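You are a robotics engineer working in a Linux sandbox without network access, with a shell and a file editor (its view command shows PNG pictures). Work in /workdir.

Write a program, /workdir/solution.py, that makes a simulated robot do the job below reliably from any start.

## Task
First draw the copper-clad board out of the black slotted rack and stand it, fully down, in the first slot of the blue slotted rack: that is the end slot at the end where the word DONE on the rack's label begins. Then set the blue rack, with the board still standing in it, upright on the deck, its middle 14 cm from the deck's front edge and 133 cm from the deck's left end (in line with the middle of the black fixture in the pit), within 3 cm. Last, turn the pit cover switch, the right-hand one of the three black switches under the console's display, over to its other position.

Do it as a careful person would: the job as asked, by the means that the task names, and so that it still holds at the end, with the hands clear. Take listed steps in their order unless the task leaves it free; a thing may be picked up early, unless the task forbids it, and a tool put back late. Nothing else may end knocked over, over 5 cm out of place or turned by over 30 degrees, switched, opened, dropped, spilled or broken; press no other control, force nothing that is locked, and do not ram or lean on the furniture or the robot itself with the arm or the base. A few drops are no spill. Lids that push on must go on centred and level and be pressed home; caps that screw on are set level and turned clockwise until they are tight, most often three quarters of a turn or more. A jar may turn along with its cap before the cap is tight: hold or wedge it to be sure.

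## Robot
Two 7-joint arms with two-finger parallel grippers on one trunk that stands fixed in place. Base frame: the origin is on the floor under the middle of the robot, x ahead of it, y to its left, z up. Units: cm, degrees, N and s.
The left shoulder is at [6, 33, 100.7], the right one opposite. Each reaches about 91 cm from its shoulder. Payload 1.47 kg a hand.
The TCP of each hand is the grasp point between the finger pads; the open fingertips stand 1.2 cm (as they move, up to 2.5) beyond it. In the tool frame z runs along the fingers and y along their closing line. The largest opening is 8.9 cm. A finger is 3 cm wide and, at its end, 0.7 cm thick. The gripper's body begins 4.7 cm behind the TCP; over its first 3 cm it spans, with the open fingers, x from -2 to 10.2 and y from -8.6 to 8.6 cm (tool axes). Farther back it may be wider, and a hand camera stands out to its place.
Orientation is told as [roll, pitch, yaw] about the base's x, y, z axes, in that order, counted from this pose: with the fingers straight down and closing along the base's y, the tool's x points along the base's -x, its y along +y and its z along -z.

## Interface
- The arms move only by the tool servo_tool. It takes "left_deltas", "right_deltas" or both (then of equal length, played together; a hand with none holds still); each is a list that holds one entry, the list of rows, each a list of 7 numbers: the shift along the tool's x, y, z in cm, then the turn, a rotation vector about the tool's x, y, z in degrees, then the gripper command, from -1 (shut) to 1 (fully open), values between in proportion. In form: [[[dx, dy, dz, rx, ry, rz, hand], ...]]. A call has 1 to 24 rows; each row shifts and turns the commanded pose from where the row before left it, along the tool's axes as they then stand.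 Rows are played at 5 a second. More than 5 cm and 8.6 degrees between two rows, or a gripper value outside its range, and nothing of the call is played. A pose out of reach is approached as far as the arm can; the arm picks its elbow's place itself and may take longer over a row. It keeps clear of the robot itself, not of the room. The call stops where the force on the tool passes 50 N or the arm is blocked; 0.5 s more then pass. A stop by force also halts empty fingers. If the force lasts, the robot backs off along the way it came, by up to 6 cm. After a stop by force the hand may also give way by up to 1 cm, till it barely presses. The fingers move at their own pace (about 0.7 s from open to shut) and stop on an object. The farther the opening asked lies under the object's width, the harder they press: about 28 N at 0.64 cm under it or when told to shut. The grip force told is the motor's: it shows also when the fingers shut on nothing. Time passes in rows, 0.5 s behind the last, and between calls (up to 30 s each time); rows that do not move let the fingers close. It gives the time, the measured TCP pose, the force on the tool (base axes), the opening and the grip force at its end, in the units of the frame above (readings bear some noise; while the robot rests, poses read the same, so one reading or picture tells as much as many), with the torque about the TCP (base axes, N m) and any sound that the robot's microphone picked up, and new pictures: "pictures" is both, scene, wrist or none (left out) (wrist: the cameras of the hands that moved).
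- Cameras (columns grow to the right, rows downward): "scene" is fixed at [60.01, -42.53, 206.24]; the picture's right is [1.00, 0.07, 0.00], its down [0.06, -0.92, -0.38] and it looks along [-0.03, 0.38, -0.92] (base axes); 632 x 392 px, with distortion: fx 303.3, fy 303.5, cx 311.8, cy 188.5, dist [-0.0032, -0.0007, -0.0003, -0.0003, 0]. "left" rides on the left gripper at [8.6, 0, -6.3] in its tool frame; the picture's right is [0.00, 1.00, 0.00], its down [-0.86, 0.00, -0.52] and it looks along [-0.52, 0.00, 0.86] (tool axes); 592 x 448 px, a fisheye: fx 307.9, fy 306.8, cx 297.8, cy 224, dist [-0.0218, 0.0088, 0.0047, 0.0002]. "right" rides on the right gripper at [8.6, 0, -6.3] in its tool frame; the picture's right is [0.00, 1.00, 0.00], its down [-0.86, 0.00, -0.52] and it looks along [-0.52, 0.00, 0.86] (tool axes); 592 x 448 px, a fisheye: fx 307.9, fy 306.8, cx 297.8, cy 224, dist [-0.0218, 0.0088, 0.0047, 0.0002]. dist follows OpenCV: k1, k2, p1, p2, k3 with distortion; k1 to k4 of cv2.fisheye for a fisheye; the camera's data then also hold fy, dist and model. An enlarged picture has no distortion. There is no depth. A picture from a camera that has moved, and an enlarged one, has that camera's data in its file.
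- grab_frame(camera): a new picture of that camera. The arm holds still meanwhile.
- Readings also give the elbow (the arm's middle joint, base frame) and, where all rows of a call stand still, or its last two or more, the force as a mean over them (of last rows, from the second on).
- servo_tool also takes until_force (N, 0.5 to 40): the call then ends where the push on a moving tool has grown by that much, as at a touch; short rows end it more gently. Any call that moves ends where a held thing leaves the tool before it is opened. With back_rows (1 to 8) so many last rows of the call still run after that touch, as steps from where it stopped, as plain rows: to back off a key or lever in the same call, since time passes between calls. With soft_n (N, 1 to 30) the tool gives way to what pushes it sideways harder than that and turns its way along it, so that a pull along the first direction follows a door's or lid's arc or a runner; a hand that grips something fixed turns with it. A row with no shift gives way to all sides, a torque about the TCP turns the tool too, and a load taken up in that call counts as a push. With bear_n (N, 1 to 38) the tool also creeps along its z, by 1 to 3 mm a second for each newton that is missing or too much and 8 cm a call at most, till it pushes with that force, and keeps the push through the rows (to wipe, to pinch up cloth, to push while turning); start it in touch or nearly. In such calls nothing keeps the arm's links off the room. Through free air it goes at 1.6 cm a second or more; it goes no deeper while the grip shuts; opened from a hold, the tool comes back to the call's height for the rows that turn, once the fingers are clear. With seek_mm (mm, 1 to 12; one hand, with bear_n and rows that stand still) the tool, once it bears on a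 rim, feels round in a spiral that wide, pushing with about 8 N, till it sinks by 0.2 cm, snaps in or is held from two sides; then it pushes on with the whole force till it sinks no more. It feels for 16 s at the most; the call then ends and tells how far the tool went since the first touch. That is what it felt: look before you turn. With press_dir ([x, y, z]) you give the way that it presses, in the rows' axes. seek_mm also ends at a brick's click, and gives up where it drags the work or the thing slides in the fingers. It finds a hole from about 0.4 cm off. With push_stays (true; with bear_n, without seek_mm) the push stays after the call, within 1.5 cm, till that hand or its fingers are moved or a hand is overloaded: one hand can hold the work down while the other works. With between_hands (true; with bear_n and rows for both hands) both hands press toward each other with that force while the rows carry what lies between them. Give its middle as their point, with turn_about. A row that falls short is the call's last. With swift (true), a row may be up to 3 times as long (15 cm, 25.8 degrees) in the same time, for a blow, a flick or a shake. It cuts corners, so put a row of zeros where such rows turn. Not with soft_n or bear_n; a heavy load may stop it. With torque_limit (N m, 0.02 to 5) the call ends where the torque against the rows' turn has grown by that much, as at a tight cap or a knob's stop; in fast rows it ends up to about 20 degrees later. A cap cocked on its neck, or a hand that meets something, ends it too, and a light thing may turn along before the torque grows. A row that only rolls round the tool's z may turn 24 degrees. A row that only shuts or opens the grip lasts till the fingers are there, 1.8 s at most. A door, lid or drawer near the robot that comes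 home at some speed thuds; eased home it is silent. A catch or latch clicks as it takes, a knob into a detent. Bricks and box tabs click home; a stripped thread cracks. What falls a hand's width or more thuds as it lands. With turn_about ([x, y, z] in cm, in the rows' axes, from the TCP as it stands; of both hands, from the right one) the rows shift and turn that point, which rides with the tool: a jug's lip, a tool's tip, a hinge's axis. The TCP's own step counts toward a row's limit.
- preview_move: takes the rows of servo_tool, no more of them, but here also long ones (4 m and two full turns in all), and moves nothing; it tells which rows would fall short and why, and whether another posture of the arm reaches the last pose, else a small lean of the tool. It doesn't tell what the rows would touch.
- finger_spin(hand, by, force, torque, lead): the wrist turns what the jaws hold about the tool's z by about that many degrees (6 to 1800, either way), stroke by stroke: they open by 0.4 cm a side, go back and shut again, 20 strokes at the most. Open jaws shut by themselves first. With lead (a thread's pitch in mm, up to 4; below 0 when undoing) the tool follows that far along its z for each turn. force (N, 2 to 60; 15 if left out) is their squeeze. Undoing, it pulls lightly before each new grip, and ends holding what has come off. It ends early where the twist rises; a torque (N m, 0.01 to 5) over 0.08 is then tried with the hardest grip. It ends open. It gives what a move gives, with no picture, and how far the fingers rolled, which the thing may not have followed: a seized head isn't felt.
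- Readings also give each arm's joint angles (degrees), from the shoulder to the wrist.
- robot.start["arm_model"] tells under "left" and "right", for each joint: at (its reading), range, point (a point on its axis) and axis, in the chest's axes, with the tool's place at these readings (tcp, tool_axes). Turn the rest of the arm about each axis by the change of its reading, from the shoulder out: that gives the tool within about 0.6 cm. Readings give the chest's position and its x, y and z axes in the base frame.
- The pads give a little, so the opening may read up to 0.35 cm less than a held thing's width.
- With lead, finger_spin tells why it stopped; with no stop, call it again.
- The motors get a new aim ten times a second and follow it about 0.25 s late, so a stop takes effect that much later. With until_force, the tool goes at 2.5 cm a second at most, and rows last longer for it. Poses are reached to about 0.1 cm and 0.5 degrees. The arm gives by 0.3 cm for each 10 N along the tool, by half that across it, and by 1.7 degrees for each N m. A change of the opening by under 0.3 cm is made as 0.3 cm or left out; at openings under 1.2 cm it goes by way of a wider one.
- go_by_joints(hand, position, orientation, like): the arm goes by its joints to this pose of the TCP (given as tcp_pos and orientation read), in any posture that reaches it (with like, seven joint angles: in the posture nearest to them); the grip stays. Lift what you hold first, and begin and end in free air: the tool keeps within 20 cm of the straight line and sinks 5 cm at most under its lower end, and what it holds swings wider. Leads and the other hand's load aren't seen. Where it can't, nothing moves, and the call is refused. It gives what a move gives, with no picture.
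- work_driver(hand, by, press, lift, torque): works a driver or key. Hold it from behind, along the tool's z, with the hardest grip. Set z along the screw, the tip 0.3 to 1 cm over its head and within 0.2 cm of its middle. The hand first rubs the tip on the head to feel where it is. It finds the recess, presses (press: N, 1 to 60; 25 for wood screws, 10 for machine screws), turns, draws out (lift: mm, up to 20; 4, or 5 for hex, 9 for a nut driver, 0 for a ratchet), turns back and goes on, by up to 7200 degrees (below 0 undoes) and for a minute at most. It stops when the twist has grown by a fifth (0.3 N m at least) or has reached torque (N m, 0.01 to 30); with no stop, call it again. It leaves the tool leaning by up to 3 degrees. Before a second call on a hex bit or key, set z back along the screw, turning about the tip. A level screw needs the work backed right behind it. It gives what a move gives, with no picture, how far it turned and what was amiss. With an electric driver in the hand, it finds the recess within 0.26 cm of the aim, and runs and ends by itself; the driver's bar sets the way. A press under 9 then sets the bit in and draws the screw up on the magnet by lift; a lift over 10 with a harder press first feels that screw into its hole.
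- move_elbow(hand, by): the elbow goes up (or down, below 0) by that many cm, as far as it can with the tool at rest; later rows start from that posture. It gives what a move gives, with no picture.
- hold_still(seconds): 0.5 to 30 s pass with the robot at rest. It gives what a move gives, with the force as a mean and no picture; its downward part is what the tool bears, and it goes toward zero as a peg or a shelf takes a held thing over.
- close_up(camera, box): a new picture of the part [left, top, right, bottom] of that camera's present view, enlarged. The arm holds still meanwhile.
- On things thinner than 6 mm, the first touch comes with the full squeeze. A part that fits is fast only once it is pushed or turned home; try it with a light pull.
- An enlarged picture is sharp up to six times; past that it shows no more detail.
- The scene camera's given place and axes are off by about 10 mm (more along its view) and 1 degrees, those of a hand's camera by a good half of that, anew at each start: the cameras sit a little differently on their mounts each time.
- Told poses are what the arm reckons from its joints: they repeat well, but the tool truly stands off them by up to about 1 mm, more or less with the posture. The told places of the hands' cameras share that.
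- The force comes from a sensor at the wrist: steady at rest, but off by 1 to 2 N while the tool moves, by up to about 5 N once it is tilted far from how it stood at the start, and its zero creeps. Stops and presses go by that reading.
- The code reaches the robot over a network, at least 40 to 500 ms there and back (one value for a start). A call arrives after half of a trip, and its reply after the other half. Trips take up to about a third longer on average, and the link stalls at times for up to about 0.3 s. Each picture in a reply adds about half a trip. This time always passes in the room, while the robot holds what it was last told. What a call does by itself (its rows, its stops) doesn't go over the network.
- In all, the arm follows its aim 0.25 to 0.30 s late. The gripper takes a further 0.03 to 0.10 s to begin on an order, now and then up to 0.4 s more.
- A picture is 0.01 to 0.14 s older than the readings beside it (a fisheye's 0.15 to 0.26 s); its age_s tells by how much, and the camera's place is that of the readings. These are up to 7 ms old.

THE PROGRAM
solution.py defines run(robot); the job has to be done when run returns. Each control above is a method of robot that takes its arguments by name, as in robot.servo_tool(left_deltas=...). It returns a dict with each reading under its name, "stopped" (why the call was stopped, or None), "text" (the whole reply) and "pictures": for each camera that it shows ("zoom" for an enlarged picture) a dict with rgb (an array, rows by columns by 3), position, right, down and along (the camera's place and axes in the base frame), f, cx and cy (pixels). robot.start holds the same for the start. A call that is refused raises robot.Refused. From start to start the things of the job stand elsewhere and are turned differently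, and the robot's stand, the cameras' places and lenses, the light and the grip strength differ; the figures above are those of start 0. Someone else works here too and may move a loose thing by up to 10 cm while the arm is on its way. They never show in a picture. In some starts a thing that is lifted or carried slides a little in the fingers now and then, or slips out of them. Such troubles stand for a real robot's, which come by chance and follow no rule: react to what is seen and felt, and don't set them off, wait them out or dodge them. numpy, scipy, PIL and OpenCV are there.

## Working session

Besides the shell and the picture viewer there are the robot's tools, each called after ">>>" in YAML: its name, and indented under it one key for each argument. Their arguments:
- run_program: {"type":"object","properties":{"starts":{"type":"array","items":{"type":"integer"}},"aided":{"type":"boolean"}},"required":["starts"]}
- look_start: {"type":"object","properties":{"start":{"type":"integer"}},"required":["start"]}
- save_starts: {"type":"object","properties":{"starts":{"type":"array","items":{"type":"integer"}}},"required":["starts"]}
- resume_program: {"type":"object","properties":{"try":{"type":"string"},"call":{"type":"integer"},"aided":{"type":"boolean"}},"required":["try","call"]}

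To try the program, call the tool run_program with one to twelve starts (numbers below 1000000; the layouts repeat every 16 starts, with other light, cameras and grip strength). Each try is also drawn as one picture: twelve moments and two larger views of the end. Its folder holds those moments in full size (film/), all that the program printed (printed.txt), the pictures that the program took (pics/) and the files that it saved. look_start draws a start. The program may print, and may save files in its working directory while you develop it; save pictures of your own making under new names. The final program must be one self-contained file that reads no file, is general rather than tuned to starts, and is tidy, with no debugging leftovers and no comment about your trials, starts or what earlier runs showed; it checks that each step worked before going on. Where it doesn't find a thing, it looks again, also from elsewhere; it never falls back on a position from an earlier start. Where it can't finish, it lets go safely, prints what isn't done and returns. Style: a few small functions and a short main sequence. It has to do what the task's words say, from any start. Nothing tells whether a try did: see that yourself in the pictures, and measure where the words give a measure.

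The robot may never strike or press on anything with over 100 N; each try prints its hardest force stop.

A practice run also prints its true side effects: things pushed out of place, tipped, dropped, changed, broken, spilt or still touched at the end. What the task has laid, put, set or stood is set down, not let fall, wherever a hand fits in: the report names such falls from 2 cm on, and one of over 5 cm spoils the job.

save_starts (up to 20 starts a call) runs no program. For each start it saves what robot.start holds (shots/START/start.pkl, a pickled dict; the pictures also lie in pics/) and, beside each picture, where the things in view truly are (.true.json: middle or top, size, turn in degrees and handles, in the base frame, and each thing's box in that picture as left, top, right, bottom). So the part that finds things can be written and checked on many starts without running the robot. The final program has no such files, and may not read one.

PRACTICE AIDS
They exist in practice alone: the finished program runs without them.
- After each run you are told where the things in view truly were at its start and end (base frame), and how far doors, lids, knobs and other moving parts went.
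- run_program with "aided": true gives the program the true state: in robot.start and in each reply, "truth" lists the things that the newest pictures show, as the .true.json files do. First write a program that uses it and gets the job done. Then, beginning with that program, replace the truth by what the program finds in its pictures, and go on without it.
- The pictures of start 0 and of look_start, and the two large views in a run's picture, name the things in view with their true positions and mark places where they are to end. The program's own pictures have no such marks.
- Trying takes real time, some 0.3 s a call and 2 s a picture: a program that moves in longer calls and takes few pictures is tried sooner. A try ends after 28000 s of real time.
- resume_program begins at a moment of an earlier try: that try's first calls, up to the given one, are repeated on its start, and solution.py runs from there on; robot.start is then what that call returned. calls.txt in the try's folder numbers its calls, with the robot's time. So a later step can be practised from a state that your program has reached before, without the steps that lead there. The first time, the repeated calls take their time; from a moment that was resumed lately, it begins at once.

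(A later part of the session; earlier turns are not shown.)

>>> run_program:
  starts: [12005,57318,104807,163512,249929,318474,402651,486140,573197,660830,745119,858400]

```text
start 12005: the program ran to its end; ended at 240 s after 116 calls; force stops 0; side effects: none; picture: runs/023_start12005/film.png
truly, at the start (base frame, cm): copper-clad board middle [55.0, 23.6, 93.7], turned -90.0 degrees; first slot of the done rack top [53.4, 1.1, 86.7], turned -90.0 degrees; done rack middle [53.4, -6.4, 89.0], turned -90.0 degrees; front deck top [45.0, -30.0, 86.0], turned -90.0 degrees; first cover switch middle [80.7, 5.0, 105.0], turned to 0.0 degrees (shut 0.0, open 60.0); first supply cupboard latch middle [34.3, -5.0, 79.1], turned to 0.0 degrees (shut 0.0, open 90.0); waiting rack middle [55.0, 16.0, 89.0], turned -90.0 degrees
truly, at the end (base frame, cm): copper-clad board middle [45.3, -25.3, 93.7], turned -91.0 degrees; first slot of the done rack top [45.4, -25.5, 86.7], turned -91.0 degrees; done rack middle [45.3, -33.0, 89.0], turned -91.0 degrees; front deck top [45.0, -30.0, 86.0], turned -90.0 degrees; first cover switch middle [80.7, 5.0, 105.0], turned to 60.0 degrees (shut 0.0, open 60.0); first stop button middle [80.0, 4.5, 95.2], slid to 0.0 (shut 0.0, open 0.5); first vacuum switch middle [80.7, 15.0, 105.0], turned to 0.0 degrees (shut 0.0, open 60.0); first reset button middle [81.2, 11.0, 95.2], slid to -0.0 (shut 0.0, open 0.4); first start button middle [81.2, 17.0, 95.2], slid to -0.0 (shut 0.0, open 0.4); waiting rack middle [55.0, 16.0, 89.0], turned -90.0 degrees; first pattern switch middle [80.7, 25.0, 105.0], turned to 0.0 degrees (shut 0.0, open 60.0); first mains switch middle [80.7, 25.0, 95.2], turned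 to 90.0 degrees (shut 0.0, open 90.0); first pit shutter middle [72.0, -29.6, 85.7], slid to 19.98 (shut 20.0, open 0.0); first hood door middle [85.0, -32.6, 105.5], turned to 0.0 degrees (shut 0.0, open 110.0); first chuck fixture middle [72.2, -33.3, 77.8], slid to 0.0 (shut 0.0, open 32.3)
truly, parts that move: first cover switch turns from 0 (shut) to 60 (open) degrees: 0 at the start, 0 to 60 on the way, 60 at the end; first supply cupboard latch turns from 0 (shut) to 90 (open) degrees: 0 at the start, 0 to 0 on the way, 0 at the end; first filter cupboard latch turns from 0 (shut) to 90 (open) degrees: 0 at the start, 0 to 0 on the way, 0 at the end; first vacuum switch turns from 0 (shut) to 60 (open) degrees: 0 at the start, 0 to 0 on the way, 0 at the end; first pattern switch turns from 0 (shut) to 60 (open) degrees: 0 at the start, 0 to 0 on the way, 0 at the end; first stop button slides from 0 (shut) to 5 (open) mm: 0 at the start, 0 to 0 on the way, 0 at the end; first reset button slides from 0 (shut) to 4 (open) mm: -0 at the start, -0 to -0 on the way, -0 at the end; first start button slides from 0 (shut) to 4 (open) mm: -0 at the start, -0 to -0 on the way, -0 at the end
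The job is done.

start 57318: the program ran to its end; ended at 271 s after 112 calls; force stops 0; side effects: none; picture: runs/023_start57318/film.png
truly, at the start (base frame, cm): copper-clad board middle [60.0, 23.6, 93.7], turned -90.0 degrees; first slot of the done rack top [57.1, -1.5, 86.7], turned -90.0 degrees; done rack middle [57.1, -9.0, 89.0], turned -90.0 degrees; front deck top [50.0, -30.0, 86.0], turned -90.0 degrees; first cover switch middle [85.7, 5.0, 105.0], turned to 0.0 degrees (shut 0.0, open 60.0); waiting rack middle [60.0, 16.0, 89.0], turned -90.0 degrees; first supply cupboard latch middle [39.3, -5.0, 79.1], turned to 0.0 degrees (shut 0.0, open 90.0)
truly, at the end (base frame, cm): copper-clad board middle [50.3, -25.4, 93.7], turned -90.0 degrees; first slot of the done rack top [50.2, -25.5, 86.7], turned -90.0 degrees; done rack middle [50.2, -33.0, 89.0], turned -90.0 degrees; front deck top [50.0, -30.0, 86.0], turned -90.0 degrees; first cover switch middle [85.7, 5.0, 105.0], turned to 59.8 degrees (shut 0.0, open 60.0); first stop button middle [85.0, 4.5, 95.2], slid to 0.0 (shut 0.0, open 0.5); first vacuum switch middle [85.7, 15.0, 105.0], turned to 0.0 degrees (shut 0.0, open 60.0); first reset button middle [86.2, 11.0, 95.2], slid to -0.0 (shut 0.0, open 0.4); first start button middle [86.2, 17.0, 95.2], slid to -0.0 (shut 0.0, open 0.4); waiting rack middle [60.0, 16.0, 89.0], turned -90.0 degrees; first pattern switch middle [85.7, 25.0, 105.0], turned to 0.0 degrees (shut 0.0, open 60.0); first mains switch middle [85.7, 25.0, 95.2], turned to 90.0 degrees (shut 0.0, open 90.0); first pit shutter middle [77.0, -29.6, 85.7], slid to 19.98 (shut 20.0, open 0.0); first hood door middle [90.0, -32.6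, 105.5], turned to 0.0 degrees (shut 0.0, open 110.0); first chuck fixture middle [77.2, -33.3, 77.8], slid to 0.0 (shut 0.0, open 32.3)
truly, parts that move: first cover switch turns from 0 (shut) to 60 (open) degrees: 0 at the start, 0 to 59.8 on the way, 59.8 at the end; first supply cupboard latch turns from 0 (shut) to 90 (open) degrees: 0 at the start, 0 to 0 on the way, 0 at the end; first filter cupboard latch turns from 0 (shut) to 90 (open) degrees: 0 at the start, 0 to 0 on the way, 0 at the end; first stop button slides from 0 (shut) to 5 (open) mm: 0 at the start, 0 to 0 on the way, 0 at the end; first vacuum switch turns from 0 (shut) to 60 (open) degrees: 0 at the start, 0 to 0 on the way, 0 at the end; first reset button slides from 0 (shut) to 4 (open) mm: -0 at the start, -0 to -0 on the way, -0 at the end; first start button slides from 0 (shut) to 4 (open) mm: -0 at the start, -0 to -0 on the way, -0 at the end; first pattern switch turns from 0 (shut) to 60 (open) degrees: 0 at the start, 0 to 0 on the way, 0 at the end
The job is done.

start 104807: the program ran to its end; ended at 251 s after 106 calls; force stops 0; side effects: none; picture: runs/023_start104807/film.png
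truly, at the start (base frame, cm): copper-clad board middle [60.0, 28.6, 93.7], turned -90.0 degrees; first slot of the done rack top [57.8, 6.1, 86.7], turned -90.0 degrees; done rack middle [57.8, -1.4, 89.0], turned -90.0 degrees; front deck top [50.0, -25.0, 86.0], turned -90.0 degrees; first cover switch middle [85.7, 10.0, 105.0], turned to 0.0 degrees (shut 0.0, open 60.0); first supply cupboard latch middle [39.3, 0.0, 79.1], turned to 0.0 degrees (shut 0.0, open 90.0)
truly, at the end (base frame, cm): copper-clad board middle [50.4, -20.9, 93.7], turned 90.0 degrees; first slot of the done rack top [50.4, -20.9, 86.7], turned -90.0 degrees; done rack middle [50.3, -28.4, 89.0], turned -90.0 degrees; front deck top [50.0, -25.0, 86.0], turned -90.0 degrees; first cover switch middle [85.7, 10.0, 105.0], turned to 59.8 degrees (shut 0.0, open 60.0); first stop button middle [85.0, 9.5, 95.2], slid to 0.0 (shut 0.0, open 0.5); first vacuum switch middle [85.7, 20.0, 105.0], turned to 0.0 degrees (shut 0.0, open 60.0); first reset button middle [86.2, 16.0, 95.2], slid to -0.0 (shut 0.0, open 0.4); first start button middle [86.2, 22.0, 95.2], slid to -0.0 (shut 0.0, open 0.4); waiting rack middle [60.0, 21.0, 89.0], turned -90.0 degrees; first pattern switch middle [85.7, 30.0, 105.0], turned to 0.0 degrees (shut 0.0, open 60.0); first mains switch middle [85.7, 30.0, 95.2], turned to 90.0 degrees (shut 0.0, open 90.0); first pit shutter middle [77.0, -24.6, 85.7], slid to 19.98 (shut 20.0, open 0.0); first hood door middle [90.0, -27.6, 105.5], turned to 0.0 degrees (shut 0.0, open 110.0); first chuck fixture middle [77.2, -28.3, 77.8], slid to 0.0 (shut 0.0, open 32.3)
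truly, parts that move: first cover switch turns from 0 (shut) to 60 (open) degrees: 0 at the start, 0 to 59.8 on the way, 59.8 at the end; first supply cupboard latch turns from 0 (shut) to 90 (open) degrees: 0 at the start, 0 to 0 on the way, 0 at the end; first filter cupboard latch turns from 0 (shut) to 90 (open) degrees: 0 at the start, 0 to 0 on the way, 0 at the end; first vacuum switch turns from 0 (shut) to 60 (open) degrees: 0 at the start, 0 to 0 on the way, 0 at the end; first stop button slides from 0 (shut) to 5 (open) mm: 0 at the start, 0 to 0 on the way, 0 at the end; first reset button slides from 0 (shut) to 4 (open) mm: -0 at the start, -0 to -0 on the way, -0 at the end; first start button slides from 0 (shut) to 4 (open) mm: -0 at the start, -0 to -0 on the way, -0 at the end; first pattern switch turns from 0 (shut) to 60 (open) degrees: 0 at the start, 0 to 0 on the way, 0 at the end
The job is done.

start 163512: the program ran to its end; ended at 232 s after 115 calls; force stops 0; side effects: none; picture: runs/023_start163512/film.png
truly, at the start (base frame, cm): copper-clad board middle [55.0, 18.6, 93.7], turned -90.0 degrees; first slot of the done rack top [51.3, -3.0, 86.7], turned -90.0 degrees; done rack middle [51.3, -10.5, 89.0], turned -90.0 degrees; front deck top [45.0, -35.0, 86.0], turned -90.0 degrees; first cover switch middle [80.7, 0.0, 105.0], turned to 0.0 degrees (shut 0.0, open 60.0); waiting rack middle [55.0, 11.0, 89.0], turned -90.0 degrees
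truly, at the end (base frame, cm): copper-clad board middle [45.3, -30.5, 93.7], turned 90.0 degrees; first slot of the done rack top [45.3, -30.4, 86.7], turned -90.0 degrees; done rack middle [45.3, -37.9, 89.0], turned -90.0 degrees; front deck top [45.0, -35.0, 86.0], turned -90.0 degrees; first cover switch middle [80.7, 0.0, 105.0], turned to 60.0 degrees (shut 0.0, open 60.0); first stop button middle [80.0, -0.5, 95.2], slid to 0.0 (shut 0.0, open 0.5); first vacuum switch middle [80.7, 10.0, 105.0], turned to 0.0 degrees (shut 0.0, open 60.0); first reset button middle [81.2, 6.0, 95.2], slid to -0.0 (shut 0.0, open 0.4); first start button middle [81.2, 12.0, 95.2], slid to -0.0 (shut 0.0, open 0.4); waiting rack middle [55.0, 11.0, 89.0], turned -90.0 degrees; first pattern switch middle [80.7, 20.0, 105.0], turned to 0.0 degrees (shut 0.0, open 60.0); first mains switch middle [80.7, 20.0, 95.2], turned to 90.0 degrees (shut 0.0, open 90.0); first pit shutter middle [72.0, -34.6, 85.7], slid to 19.98 (shut 20.0, open 0.0); first hood door middle [85.1, -37.6, 105.5], turned to 0.0 degrees (shut 0.0, open 110.0); first chuck fixture middle [72.2, -38.3, 77.8], slid to 0.0 (shut 0.0, open 32.3)
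truly, parts that move: first cover switch turns from 0 (shut) to 60 (open) degrees: 0 at the start, 0 to 60 on the way, 60 at the end; first filter cupboard latch turns from 0 (shut) to 90 (open) degrees: 0 at the start, 0 to 0 on the way, 0 at the end; first vacuum switch turns from 0 (shut) to 60 (open) degrees: 0 at the start, 0 to 0 on the way, 0 at the end; first pattern switch turns from 0 (shut) to 60 (open) degrees: 0 at the start, 0 to 0 on the way, 0 at the end; first supply cupboard latch turns from 0 (shut) to 90 (open) degrees: 0 at the start, 0 to 0 on the way, 0 at the end; first stop button slides from 0 (shut) to 5 (open) mm: 0 at the start, 0 to 0 on the way, 0 at the end; first reset button slides from 0 (shut) to 4 (open) mm: -0 at the start, -0 to -0 on the way, -0 at the end; first start button slides from 0 (shut) to 4 (open) mm: -0 at the start, -0 to -0 on the way, -0 at the end
The job is done.

start 249929: the program ran to its end; ended at 231 s after 108 calls; force stops 0; side effects: none; picture: runs/023_start249929/film.png
truly, at the start (base frame, cm): copper-clad board middle [60.0, 23.6, 93.7], turned -90.0 degrees; first slot of the done rack top [55.4, -0.4, 86.7], turned -90.0 degrees; done rack middle [55.4, -7.9, 89.0], turned -90.0 degrees; front deck top [50.0, -30.0, 86.0], turned -90.0 degrees; first cover switch middle [85.7, 5.0, 105.0], turned to 0.0 degrees (shut 0.0, open 60.0); waiting rack middle [60.0, 16.0, 89.0], turned -90.0 degrees
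truly, at the end (base frame, cm): copper-clad board middle [50.5, -25.6, 93.7], turned 90.0 degrees; first slot of the done rack top [50.4, -25.4, 86.7], turned -90.0 degrees; done rack middle [50.5, -32.9, 89.0], turned -90.0 degrees; front deck top [50.0, -30.0, 86.0], turned -90.0 degrees; first cover switch middle [85.7, 5.0, 105.0], turned to 59.8 degrees (shut 0.0, open 60.0); first stop button middle [85.0, 4.5, 95.2], slid to 0.0 (shut 0.0, open 0.5); first vacuum switch middle [85.7, 15.0, 105.0], turned to 0.0 degrees (shut 0.0, open 60.0); first reset button middle [86.2, 11.0, 95.2], slid to -0.0 (shut 0.0, open 0.4); first start button middle [86.2, 17.0, 95.2], slid to -0.0 (shut 0.0, open 0.4); waiting rack middle [60.0, 16.0, 89.0], turned -90.0 degrees; first pattern switch middle [85.7, 25.0, 105.0], turned to 0.0 degrees (shut 0.0, open 60.0); first mains switch middle [85.7, 25.0, 95.2], turned to 90.0 degrees (shut 0.0, open 90.0); first pit shutter middle [77.0, -29.6, 85.7], slid to 19.98 (shut 20.0, open 0.0); first hood door middle [90.0, -32.6, 105.5], turned to 0.0 degrees (shut 0.0, open 110.0); first chuck fixture middle [77.2, -33.3, 77.8], slid to 0.0 (shut 0.0, open 32.3)
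truly, parts that move: first cover switch turns from 0 (shut) to 60 (open) degrees: 0 at the start, 0 to 59.8 on the way, 59.8 at the end; first filter cupboard latch turns from 0 (shut) to 90 (open) degrees: 0 at the start, 0 to 0 on the way, 0 at the end; first supply cupboard latch turns from 0 (shut) to 90 (open) degrees: 0 at the start, 0 to 0 on the way, 0 at the end; first stop button slides from 0 (shut) to 5 (open) mm: 0 at the start, 0 to 0 on the way, 0 at the end; first vacuum switch turns from 0 (shut) to 60 (open) degrees: 0 at the start, 0 to 0 on the way, 0 at the end; first reset button slides from 0 (shut) to 4 (open) mm: -0 at the start, -0 to -0 on the way, -0 at the end; first start button slides from 0 (shut) to 4 (open) mm: -0 at the start, -0 to -0 on the way, -0 at the end; first pattern switch turns from 0 (shut) to 60 (open) degrees: 0 at the start, 0 to 0 on the way, 0 at the end
The job is done.

start 318474: the program ran to its end; ended at 253 s after 123 calls; force stops 0; side effects: none; picture: runs/023_start318474/film.png
truly, at the start (base frame, cm): copper-clad board middle [60.0, 18.6, 93.7], turned -90.0 degrees; first slot of the done rack top [55.7, -12.2, 86.7], turned -90.0 degrees; done rack middle [55.7, -19.7, 89.0], turned -90.0 degrees; front deck top [50.0, -35.0, 86.0], turned -90.0 degrees; first cover switch middle [85.7, 0.0, 105.0], turned to 0.0 degrees (shut 0.0, open 60.0); waiting rack middle [60.0, 11.0, 89.0], turned -90.0 degrees
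truly, at the end (base frame, cm): copper-clad board middle [50.5, -30.9, 93.7], turned 90.0 degrees; first slot of the done rack top [50.4, -30.7, 86.7], turned -90.0 degrees; done rack middle [50.4, -38.2, 89.0], turned -90.0 degrees; front deck top [50.0, -35.0, 86.0], turned -90.0 degrees; first cover switch middle [85.7, 0.0, 105.0], turned to 60.0 degrees (shut 0.0, open 60.0); first stop button middle [85.0, -0.5, 95.2], slid to 0.0 (shut 0.0, open 0.5); first vacuum switch middle [85.7, 10.0, 105.0], turned to 0.0 degrees (shut 0.0, open 60.0); first reset button middle [86.2, 6.0, 95.2], slid to -0.0 (shut 0.0, open 0.4); first start button middle [86.2, 12.0, 95.2], slid to -0.0 (shut 0.0, open 0.4); waiting rack middle [60.0, 11.0, 89.0], turned -90.0 degrees; first pattern switch middle [85.7, 20.0, 105.0], turned to 0.0 degrees (shut 0.0, open 60.0); first mains switch middle [85.7, 20.0, 95.2], turned to 90.0 degrees (shut 0.0, open 90.0); first pit shutter middle [77.0, -34.6, 85.7], slid to 19.98 (shut 20.0, open 0.0); first hood door middle [90.0, -37.6, 105.5], turned to 0.0 degrees (shut 0.0, open 110.0); first chuck fixture middle [77.2, -38.3, 77.8], slid to 0.0 (shut 0.0, open 32.3)
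truly, parts that move: first cover switch turns from 0 (shut) to 60 (open) degrees: 0 at the start, 0 to 60 on the way, 60 at the end; first filter cupboard latch turns from 0 (shut) to 90 (open) degrees: 0 at the start, 0 to 0 on the way, 0 at the end; first supply cupboard latch turns from 0 (shut) to 90 (open) degrees: 0 at the start, 0 to 0 on the way, 0 at the end; first stop button slides from 0 (shut) to 5 (open) mm: 0 at the start, 0 to 0 on the way, 0 at the end; first vacuum switch turns from 0 (shut) to 60 (open) degrees: 0 at the start, 0 to 0 on the way, 0 at the end; first reset button slides from 0 (shut) to 4 (open) mm: -0 at the start, -0 to -0 on the way, -0 at the end; first chuck fixture slides from 0 (shut) to 323 (open) mm: 0 at the start, 0 to 0 on the way, 0 at the end; first hood door turns from 0 (shut) to 110 (open) degrees: 0 at the start, 0 to 0 on the way, 0 at the end
The job is done.

start 402651: the program ran to its end; ended at 286 s after 132 calls; force stops 0; side effects: none; picture: runs/023_start402651/film.png
truly, at the start (base frame, cm): copper-clad board middle [55.0, 18.6, 93.7], turned -90.0 degrees; first slot of the done rack top [52.7, -12.1, 86.7], turned -90.0 degrees; done rack middle [52.7, -19.6, 89.0], turned -90.0 degrees; front deck top [45.0, -35.0, 86.0], turned -90.0 degrees; first cover switch middle [80.7, 0.0, 105.0], turned to 0.0 degrees (shut 0.0, open 60.0); waiting rack middle [55.0, 11.0, 89.0], turned -90.0 degrees
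truly, at the end (base frame, cm): copper-clad board middle [45.4, -30.5, 93.7], turned 90.0 degrees; first slot of the done rack top [45.3, -30.4, 86.7], turned -90.0 degrees; done rack middle [45.3, -37.9, 89.0], turned -90.0 degrees; front deck top [45.0, -35.0, 86.0], turned -90.0 degrees; first cover switch middle [80.7, 0.0, 105.0], turned to 59.9 degrees (shut 0.0, open 60.0); first stop button middle [80.0, -0.5, 95.2], slid to 0.0 (shut 0.0, open 0.5); first vacuum switch middle [80.7, 10.0, 105.0], turned to 0.0 degrees (shut 0.0, open 60.0); first reset button middle [81.2, 6.0, 95.2], slid to -0.0 (shut 0.0, open 0.4); first start button middle [81.2, 12.0, 95.2], slid to -0.0 (shut 0.0, open 0.4); waiting rack middle [55.0, 11.0, 89.0], turned -90.0 degrees; first pattern switch middle [80.7, 20.0, 105.0], turned to 0.0 degrees (shut 0.0, open 60.0); first mains switch middle [80.7, 20.0, 95.2], turned to 90.0 degrees (shut 0.0, open 90.0); first pit shutter middle [72.0, -34.6, 85.7], slid to 19.98 (shut 20.0, open 0.0); first hood door middle [85.1, -37.6, 105.5], turned to 0.0 degrees (shut 0.0, open 110.0); first chuck fixture middle [72.2, -38.3, 77.8], slid to 0.0 (shut 0.0, open 32.3)
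truly, parts that move: first cover switch turns from 0 (shut) to 60 (open) degrees: 0 at the start, 0 to 59.9 on the way, 59.9 at the end; first filter cupboard latch turns from 0 (shut) to 90 (open) degrees: 0 at the start, 0 to 0 on the way, 0 at the end; first pattern switch turns from 0 (shut) to 60 (open) degrees: 0 at the start, 0 to 0 on the way, 0 at the end; first vacuum switch turns from 0 (shut) to 60 (open) degrees: 0 at the start, 0 to 0 on the way, 0 at the end; first supply cupboard latch turns from 0 (shut) to 90 (open) degrees: 0 at the start, 0 to 0 on the way, 0 at the end; first stop button slides from 0 (shut) to 5 (open) mm: 0 at the start, 0 to 0 on the way, 0 at the end; first reset button slides from 0 (shut) to 4 (open) mm: -0 at the start, -0 to -0 on the way, -0 at the end; first hood door turns from 0 (shut) to 110 (open) degrees: 0 at the start, 0 to 0 on the way, 0 at the end
The job is done.

start 486140: the program ran to its end; ended at 245 s after 109 calls; force stops 0; side effects: none; picture: runs/023_start486140/film.png
truly, at the start (base frame, cm): copper-clad board middle [55.0, 28.6, 93.7], turned -90.0 degrees; first slot of the done rack top [51.9, 6.2, 86.7], turned -90.0 degrees; done rack middle [51.9, -1.3, 89.0], turned -90.0 degrees; front deck top [45.0, -25.0, 86.0], turned -90.0 degrees; first cover switch middle [80.7, 10.0, 105.0], turned to 0.0 degrees (shut 0.0, open 60.0); waiting rack middle [55.0, 21.0, 89.0], turned -90.0 degrees; first supply cupboard latch middle [34.3, 0.0, 79.1], turned to 0.0 degrees (shut 0.0, open 90.0)
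truly, at the end (base frame, cm): copper-clad board middle [45.5, -20.9, 93.7], turned 90.0 degrees; first slot of the done rack top [45.4, -20.8, 86.7], turned -90.0 degrees; done rack middle [45.3, -28.3, 89.0], turned -90.0 degrees; front deck top [45.0, -25.0, 86.0], turned -90.0 degrees; first cover switch middle [80.7, 10.0, 105.0], turned to 60.0 degrees (shut 0.0, open 60.0); first stop button middle [80.0, 9.5, 95.2], slid to 0.0 (shut 0.0, open 0.5); first vacuum switch middle [80.7, 20.0, 105.0], turned to 0.0 degrees (shut 0.0, open 60.0); first reset button middle [81.2, 16.0, 95.2], slid to -0.0 (shut 0.0, open 0.4); first start button middle [81.2, 22.0, 95.2], slid to -0.0 (shut 0.0, open 0.4); waiting rack middle [55.0, 21.0, 89.0], turned -90.0 degrees; first pattern switch middle [80.7, 30.0, 105.0], turned to 0.0 degrees (shut 0.0, open 60.0); first mains switch middle [80.7, 30.0, 95.2], turned to 90.0 degrees (shut 0.0, open 90.0); first pit shutter middle [72.0, -24.6, 85.7], slid to 19.98 (shut 20.0, open 0.0); first hood door middle [85.0, -27.6, 105.5], turned to 0.0 degrees (shut 0.0, open 110.0); first chuck fixture middle [72.2, -28.3, 77.8], slid to 0.0 (shut 0.0, open 32.3)
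truly, parts that move: first cover switch turns from 0 (shut) to 60 (open) degrees: 0 at the start, 0 to 60 on the way, 60 at the end; first supply cupboard latch turns from 0 (shut) to 90 (open) degrees: 0 at the start, 0 to 0 on the way, 0 at the end; first filter cupboard latch turns from 0 (shut) to 90 (open) degrees: 0 at the start, 0 to 0 on the way, 0 at the end; first vacuum switch turns from 0 (shut) to 60 (open) degrees: 0 at the start, 0 to 0 on the way, 0 at the end; first pattern switch turns from 0 (shut) to 60 (open) degrees: 0 at the start, 0 to 0 on the way, 0 at the end; first stop button slides from 0 (shut) to 5 (open) mm: 0 at the start, 0 to 0 on the way, 0 at the end; first reset button slides from 0 (shut) to 4 (open) mm: -0 at the start, -0 to -0 on the way, -0 at the end; first start button slides from 0 (shut) to 4 (open) mm: -0 at the start, -0 to -0 on the way, -0 at the end
The job is done.

start 573197: the program ran to its end; ended at 228 s after 109 calls; force stops 0; side effects: none; picture: runs/023_start573197/film.png
truly, at the start (base frame, cm): copper-clad board middle [60.0, 23.6, 93.7], turned -90.0 degrees; first slot of the done rack top [55.7, 1.8, 86.7], turned -90.0 degrees; done rack middle [55.7, -5.7, 89.0], turned -90.0 degrees; front deck top [50.0, -30.0, 86.0], turned -90.0 degrees; first cover switch middle [85.7, 5.0, 105.0], turned to 0.0 degrees (shut 0.0, open 60.0)
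truly, at the end (base frame, cm): copper-clad board middle [49.9, -25.6, 93.7], turned -90.0 degrees; first slot of the done rack top [50.0, -25.7, 86.7], turned -90.0 degrees; done rack middle [50.0, -33.2, 89.0], turned -90.0 degrees; front deck top [50.0, -30.0, 86.0], turned -90.0 degrees; first cover switch middle [85.7, 5.0, 105.0], turned to 60.0 degrees (shut 0.0, open 60.0); first stop button middle [85.0, 4.5, 95.2], slid to 0.0 (shut 0.0, open 0.5); first vacuum switch middle [85.7, 15.0, 105.0], turned to 0.0 degrees (shut 0.0, open 60.0); first reset button middle [86.2, 11.0, 95.2], slid to -0.0 (shut 0.0, open 0.4); first start button middle [86.2, 17.0, 95.2], slid to -0.0 (shut 0.0, open 0.4); waiting rack middle [60.0, 16.0, 89.0], turned -90.0 degrees; first pattern switch middle [85.7, 25.0, 105.0], turned to 0.0 degrees (shut 0.0, open 60.0); first mains switch middle [85.7, 25.0, 95.2], turned to 90.0 degrees (shut 0.0, open 90.0); first pit shutter middle [77.0, -29.6, 85.7], slid to 19.98 (shut 20.0, open 0.0); first hood door middle [90.0, -32.6, 105.5], turned to 0.0 degrees (shut 0.0, open 110.0); first chuck fixture middle [77.2, -33.3, 77.8], slid to 0.0 (shut 0.0, open 32.3)
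truly, parts that move: first cover switch turns from 0 (shut) to 60 (open) degrees: 0 at the start, 0 to 60 on the way, 60 at the end; first filter cupboard latch turns from 0 (shut) to 90 (open) degrees: 0 at the start, 0 to 0 on the way, 0 at the end; first supply cupboard latch turns from 0 (shut) to 90 (open) degrees: 0 at the start, 0 to 0 on the way, 0 at the end; first vacuum switch turns from 0 (shut) to 60 (open) degrees: 0 at the start, 0 to 0 on the way, 0 at the end; first stop button slides from 0 (shut) to 5 (open) mm: 0 at the start, 0 to 0 on the way, 0 at the end; first reset button slides from 0 (shut) to 4 (open) mm: -0 at the start, -0 to -0 on the way, -0 at the end; first start button slides from 0 (shut) to 4 (open) mm: -0 at the start, -0 to -0 on the way, -0 at the end; first pattern switch turns from 0 (shut) to 60 (open) degrees: 0 at the start, 0 to 0 on the way, 0 at the end
The job is done.

start 660830: the program ran to its end; ended at 243 s after 105 calls; force stops 0; side effects: none; picture: runs/023_start660830/film.png
truly, at the start (base frame, cm): copper-clad board middle [60.0, 23.6, 93.7], turned -90.0 degrees; first slot of the done rack top [54.3, -9.7, 86.7], turned -90.0 degrees; done rack middle [54.3, -17.2, 89.0], turned -90.0 degrees; front deck top [50.0, -30.0, 86.0], turned -90.0 degrees; first cover switch middle [85.7, 5.0, 105.0], turned to 0.0 degrees (shut 0.0, open 60.0); waiting rack middle [60.0, 16.0, 89.0], turned -90.0 degrees; first supply cupboard latch middle [39.3, -5.0, 79.1], turned to 0.0 degrees (shut 0.0, open 90.0)
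truly, at the end (base frame, cm): copper-clad board middle [50.0, -26.0, 93.7], turned 90.0 degrees; first slot of the done rack top [50.0, -25.9, 86.7], turned -90.0 degrees; done rack middle [50.1, -33.4, 89.0], turned -90.0 degrees; front deck top [50.0, -30.0, 86.0], turned -90.0 degrees; first cover switch middle [85.7, 5.0, 105.0], turned to 60.0 degrees (shut 0.0, open 60.0); first stop button middle [85.0, 4.5, 95.2], slid to 0.0 (shut 0.0, open 0.5); first vacuum switch middle [85.7, 15.0, 105.0], turned to 0.0 degrees (shut 0.0, open 60.0); first reset button middle [86.2, 11.0, 95.2], slid to -0.0 (shut 0.0, open 0.4); first start button middle [86.2, 17.0, 95.2], slid to -0.0 (shut 0.0, open 0.4); first pattern switch middle [85.7, 25.0, 105.0], turned to 0.0 degrees (shut 0.0, open 60.0); waiting rack middle [60.0, 15.9, 89.0], turned -90.0 degrees; first mains switch middle [85.7, 25.0, 95.2], turned to 90.0 degrees (shut 0.0, open 90.0); first pit shutter middle [77.0, -29.6, 85.7], slid to 19.98 (shut 20.0, open 0.0); first hood door middle [90.0, -32.6, 105.5], turned to 0.0 degrees (shut 0.0, open 110.0); first chuck fixture middle [77.2, -33.3, 77.8], slid to 0.0 (shut 0.0, open 32.3)
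truly, parts that move: first cover switch turns from 0 (shut) to 60 (open) degrees: 0 at the start, 0 to 60 on the way, 60 at the end; first supply cupboard latch turns from 0 (shut) to 90 (open) degrees: 0 at the start, 0 to 0 on the way, 0 at the end; first filter cupboard latch turns from 0 (shut) to 90 (open) degrees: 0 at the start, 0 to 0 on the way, 0 at the end; first stop button slides from 0 (shut) to 5 (open) mm: 0 at the start, 0 to 0 on the way, 0 at the end; first vacuum switch turns from 0 (shut) to 60 (open) degrees: 0 at the start, 0 to 0 on the way, 0 at the end; first chuck fixture slides from 0 (shut) to 323 (open) mm: 0 at the start, 0 to 0 on the way, 0 at the end; first hood door turns from 0 (shut) to 110 (open) degrees: 0 at the start, 0 to 0 on the way, 0 at the end; first reset button slides from 0 (shut) to 4 (open) mm: -0 at the start, -0 to -0 on the way, -0 at the end
The job is done.

start 745119: the program ran to its end; ended at 300 s after 127 calls; force stops 0; side effects: none; picture: runs/023_start745119/film.png
truly, at the start (base frame, cm): copper-clad board middle [60.0, 18.6, 93.7], turned -90.0 degrees; first slot of the done rack top [56.7, -6.4, 86.7], turned -90.0 degrees; done rack middle [56.7, -13.9, 89.0], turned -90.0 degrees; front deck top [50.0, -35.0, 86.0], turned -90.0 degrees; first cover switch middle [85.7, 0.0, 105.0], turned to 0.0 degrees (shut 0.0, open 60.0); first supply cupboard latch middle [39.3, -10.0, 79.1], turned to 0.0 degrees (shut 0.0, open 90.0)
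truly, at the end (base frame, cm): copper-clad board middle [50.4, -31.1, 93.7], turned 90.0 degrees; first slot of the done rack top [50.4, -30.9, 86.7], turned -90.0 degrees; done rack middle [50.4, -38.4, 89.0], turned -90.0 degrees; front deck top [50.0, -35.0, 86.0], turned -90.0 degrees; first cover switch middle [85.7, 0.0, 105.0], turned to 60.0 degrees (shut 0.0, open 60.0); first stop button middle [85.0, -0.5, 95.2], slid to 0.0 (shut 0.0, open 0.5); first vacuum switch middle [85.7, 10.0, 105.0], turned to 0.0 degrees (shut 0.0, open 60.0); first reset button middle [86.2, 6.0, 95.2], slid to -0.0 (shut 0.0, open 0.4); first start button middle [86.2, 12.0, 95.2], slid to -0.0 (shut 0.0, open 0.4); waiting rack middle [60.0, 11.0, 89.0], turned -90.0 degrees; first pattern switch middle [85.7, 20.0, 105.0], turned to 0.0 degrees (shut 0.0, open 60.0); first mains switch middle [85.7, 20.0, 95.2], turned to 90.0 degrees (shut 0.0, open 90.0); first pit shutter middle [77.0, -34.6, 85.7], slid to 19.98 (shut 20.0, open 0.0); first hood door middle [90.0, -37.6, 105.5], turned to 0.0 degrees (shut 0.0, open 110.0); first chuck fixture middle [77.2, -38.3, 77.8], slid to 0.0 (shut 0.0, open 32.3)
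truly, parts that move: first cover switch turns from 0 (shut) to 60 (open) degrees: 0 at the start, 0 to 60 on the way, 60 at the end; first supply cupboard latch turns from 0 (shut) to 90 (open) degrees: 0 at the start, 0 to 0 on the way, 0 at the end; first filter cupboard latch turns from 0 (shut) to 90 (open) degrees: 0 at the start, 0 to 0 on the way, 0 at the end; first vacuum switch turns from 0 (shut) to 60 (open) degrees: 0 at the start, 0 to 0 on the way, 0 at the end; first stop button slides from 0 (shut) to 5 (open) mm: 0 at the start, 0 to 0 on the way, 0 at the end; first reset button slides from 0 (shut) to 4 (open) mm: -0 at the start, -0 to -0 on the way, -0 at the end; first start button slides from 0 (shut) to 4 (open) mm: -0 at the start, -0 to -0 on the way, -0 at the end; first pattern switch turns from 0 (shut) to 60 (open) degrees: 0 at the start, 0 to 0 on the way, 0 at the end
The job is done.

start 858400: the program ran to its end; ended at 246 s after 106 calls; force stops 0; side effects: none; picture: runs/023_start858400/film.png
truly, at the start (base frame, cm): copper-clad board middle [65.0, 23.6, 93.7], turned -90.0 degrees; first slot of the done rack top [60.5, 0.2, 86.7], turned -90.0 degrees; done rack middle [60.5, -7.3, 89.0], turned -90.0 degrees; front deck top [55.0, -30.0, 86.0], turned -90.0 degrees; first cover switch middle [90.7, 5.0, 105.0], turned to 0.0 degrees (shut 0.0, open 60.0)
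truly, at the end (base frame, cm): copper-clad board middle [55.6, -25.4, 93.7], turned 90.0 degrees; first slot of the done rack top [55.6, -25.3, 86.7], turned -90.0 degrees; done rack middle [55.6, -32.8, 89.0], turned -90.0 degrees; front deck top [55.0, -30.0, 86.0], turned -90.0 degrees; first cover switch middle [90.7, 5.0, 105.0], turned to 60.0 degrees (shut 0.0, open 60.0); first stop button middle [90.0, 4.5, 95.2], slid to 0.0 (shut 0.0, open 0.5); first vacuum switch middle [90.7, 15.0, 105.0], turned to 0.0 degrees (shut 0.0, open 60.0); first reset button middle [91.2, 11.0, 95.2], slid to -0.0 (shut 0.0, open 0.4); first start button middle [91.2, 17.0, 95.2], slid to -0.0 (shut 0.0, open 0.4); waiting rack middle [65.0, 16.0, 89.0], turned -90.0 degrees; first pattern switch middle [90.7, 25.0, 105.0], turned to 0.0 degrees (shut 0.0, open 60.0); first mains switch middle [90.7, 25.0, 95.2], turned to 90.0 degrees (shut 0.0, open 90.0); first pit shutter middle [82.0, -29.6, 85.7], slid to 19.98 (shut 20.0, open 0.0); first hood door middle [95.0, -32.6, 105.5], turned to 0.0 degrees (shut 0.0, open 110.0); first chuck fixture middle [82.2, -33.3, 77.8], slid to 0.0 (shut 0.0, open 32.3)
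truly, parts that move: first cover switch turns from 0 (shut) to 60 (open) degrees: 0 at the start, 0 to 60 on the way, 60 at the end; first filter cupboard latch turns from 0 (shut) to 90 (open) degrees: 0 at the start, 0 to 0 on the way, 0 at the end; first supply cupboard latch turns from 0 (shut) to 90 (open) degrees: 0 at the start, 0 to 0 on the way, 0 at the end; first vacuum switch turns from 0 (shut) to 60 (open) degrees: 0 at the start, 0 to 0 on the way, 0 at the end; first stop button slides from 0 (shut) to 5 (open) mm: 0 at the start, 0 to 0 on the way, 0 at the end; first reset button slides from 0 (shut) to 4 (open) mm: -0 at the start, -0 to -0 on the way, -0 at the end; first start button slides from 0 (shut) to 4 (open) mm: -0 at the start, -0 to -0 on the way, -0 at the end; first pattern switch turns from 0 (shut) to 60 (open) degrees: 0 at the start, 0 to 0 on the way, 0 at the end
The job is done.
```

```bash
cd /workdir; cmp solution.py runs/023_start12005/solution.py && echo "solution.py is the tested file"; for r in runs/023_*; do echo -n "${r#*start}: "; ls $r/pics | grep png | tail -n +4 | sed 's/.*_\(.\).*/\1/' | tr -d '\n'; echo; done; for s in 318474 402651 745119 12005 163512; do echo -n "$s: "; awk 'NR>44{printf "%s ", ($4=="servo_tool"? sprintf("%.1f",$2-p):"G")} {p=$2}' runs/023_start$s/calls.txt; echo; done
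```

```text
solution.py is the tested file
104807: szllllllllrrrrrllrlrlrrrrrlllzlzlzlz
12005: szllllllllrrrrrllrlrlrrrrrlllzlzlzlz
163512: szllllllllrrrrrllrlrlrrrrrlllzlzlzlz
249929: szllllllllrrrrrllrlrlrrrrrlllzlzlzlz
318474: szllllllllrrrrrllrlrlrrrrrrlllzlzlzlz
402651: szllllllllrrrrrllrlrlrrrrrrrlllzlzlzlz
486140: szllllllllrrrrrllrlrlrrrrrlllzlzlzlz
57318: szllllllllrrrrrllrlrlrrrrrlllzlzlzlz
573197: szllllllllrrrrrllrlrlrlrrrrrlllzlzlzlz
660830: szllllllllrrrrrllrlrlrrrrrlllzlzlzlz
745119: szlllllllllrrrrrllrlrlrrrrrlllzlzlzlz
858400: szllllllllrrrrrllrlrlrrrrrlllzlzlzlz
318474: 7.8 5.4 4.0 G 2.8 G 4.4 1.2 1.3 2.1 1.4 2.3 1.4 1.2 3.4 4.4 G 3.4 G 3.5 1.8 2.6 1.2 1.2 G 4.4 G 3.5 5.4 1.4 1.5 1.8 1.9 1.2 1.4 2.2 1.6 G 3.2 5.4 1.6 1.4 1.9 2.4 5.4 3.9 2.1 1.5 2.2 1.8 G 4.0 1.2 G 4.7 G 2.5 G 2.9 G G 1.9 G G 2.1 3.4 1.3 1.2 1.2 5.8 4.3 1.2 2.0 2.3 G G 1.9 G G 
402651: 7.8 5.6 3.9 G 3.6 G 4.1 1.3 1.3 1.3 1.4 3.5 4.6 G 3.3 G 3.8 1.7 2.7 1.4 1.3 G 4.4 G 3.7 5.5 1.7 1.5 1.9 4.2 2.1 1.3 1.3 2.4 1.7 G 3.6 5.5 1.7 2.1 2.0 1.3 3.3 1.2 1.5 2.3 1.8 G 3.7 5.5 1.7 1.5 1.9 1.3 5.2 2.7 1.8 2.4 1.9 G 3.8 1.3 G 5.0 G 2.5 G 3.0 G G 2.0 G G 2.2 3.8 1.3 1.3 1.1 5.9 4.4 1.7 2.1 2.2 G G 2.0 G G 
745119: 1.5 G 8.2 5.8 1.8 G 3.7 G 4.8 1.7 1.6 1.6 1.6 1.6 1.5 2.6 1.7 1.6 1.5 1.6 2.7 1.7 1.6 3.7 4.6 G 4.0 G 3.9 2.0 2.9 1.5 1.6 G 5.2 G 3.9 5.8 2.0 1.7 2.2 4.0 5.9 6.0 1.5 3.0 1.8 2.6 2.1 G 4.9 1.6 G 5.8 G 2.9 G 3.3 G G 2.4 G G 2.5 4.0 1.5 1.6 1.5 1.5 1.7 1.5 1.7 1.6 6.1 4.6 1.5 2.3 2.4 G G 2.4 G G 
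12005: 7.8 5.4 G 3.0 G 4.3 1.2 1.3 1.2 1.3 1.3 1.2 2.2 1.5 1.2 1.3 3.4 4.8 G 3.5 G 3.8 1.6 2.7 1.3 1.2 G 4.7 G 3.5 5.4 1.7 1.4 1.9 4.5 5.4 5.5 2.0 2.8 1.5 2.2 1.9 G 3.8 1.3 G 4.8 G 2.4 G 2.9 G G 2.0 G G 2.2 3.7 1.3 1.2 1.3 1.2 5.9 4.3 1.2 2.1 2.0 G G 2.0 G G 
163512: 7.8 5.0 G 3.1 G 4.4 1.2 1.2 1.3 2.0 1.4 2.2 1.6 1.2 1.2 1.2 3.4 4.1 G 3.4 G 2.9 1.6 2.6 1.3 1.2 G 4.1 G 3.5 5.4 1.6 1.4 1.8 3.4 5.4 5.5 2.6 2.6 1.8 2.2 1.8 G 4.1 1.2 G 4.7 G 2.3 G 2.8 G G 1.9 G G 2.1 3.4 1.2 1.2 1.2 5.9 4.1 1.5 2.0 2.0 G G 1.9 G G 
```

View /workdir/runs/023_start402651/film.png

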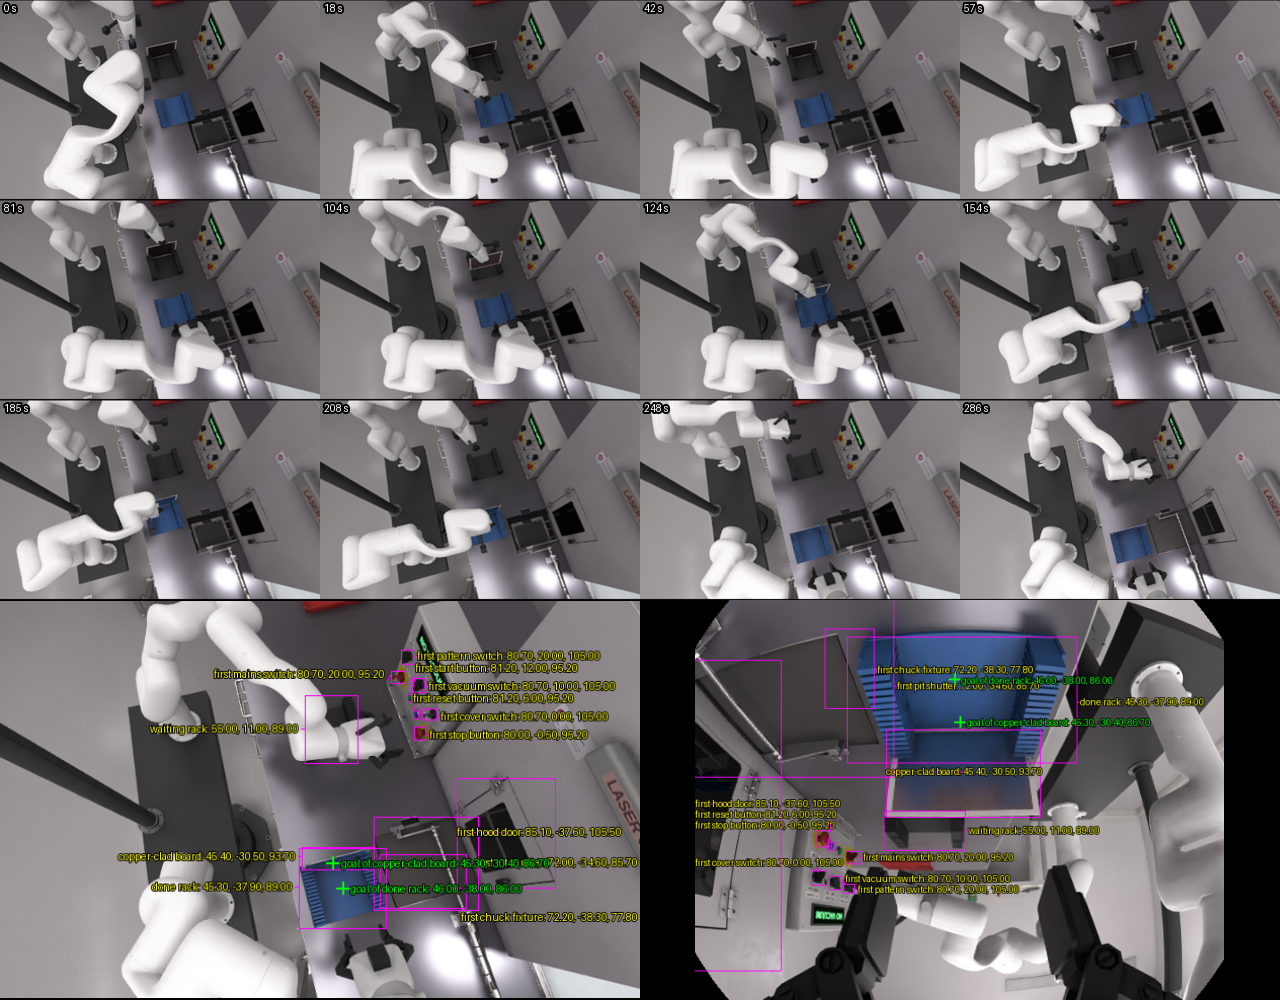

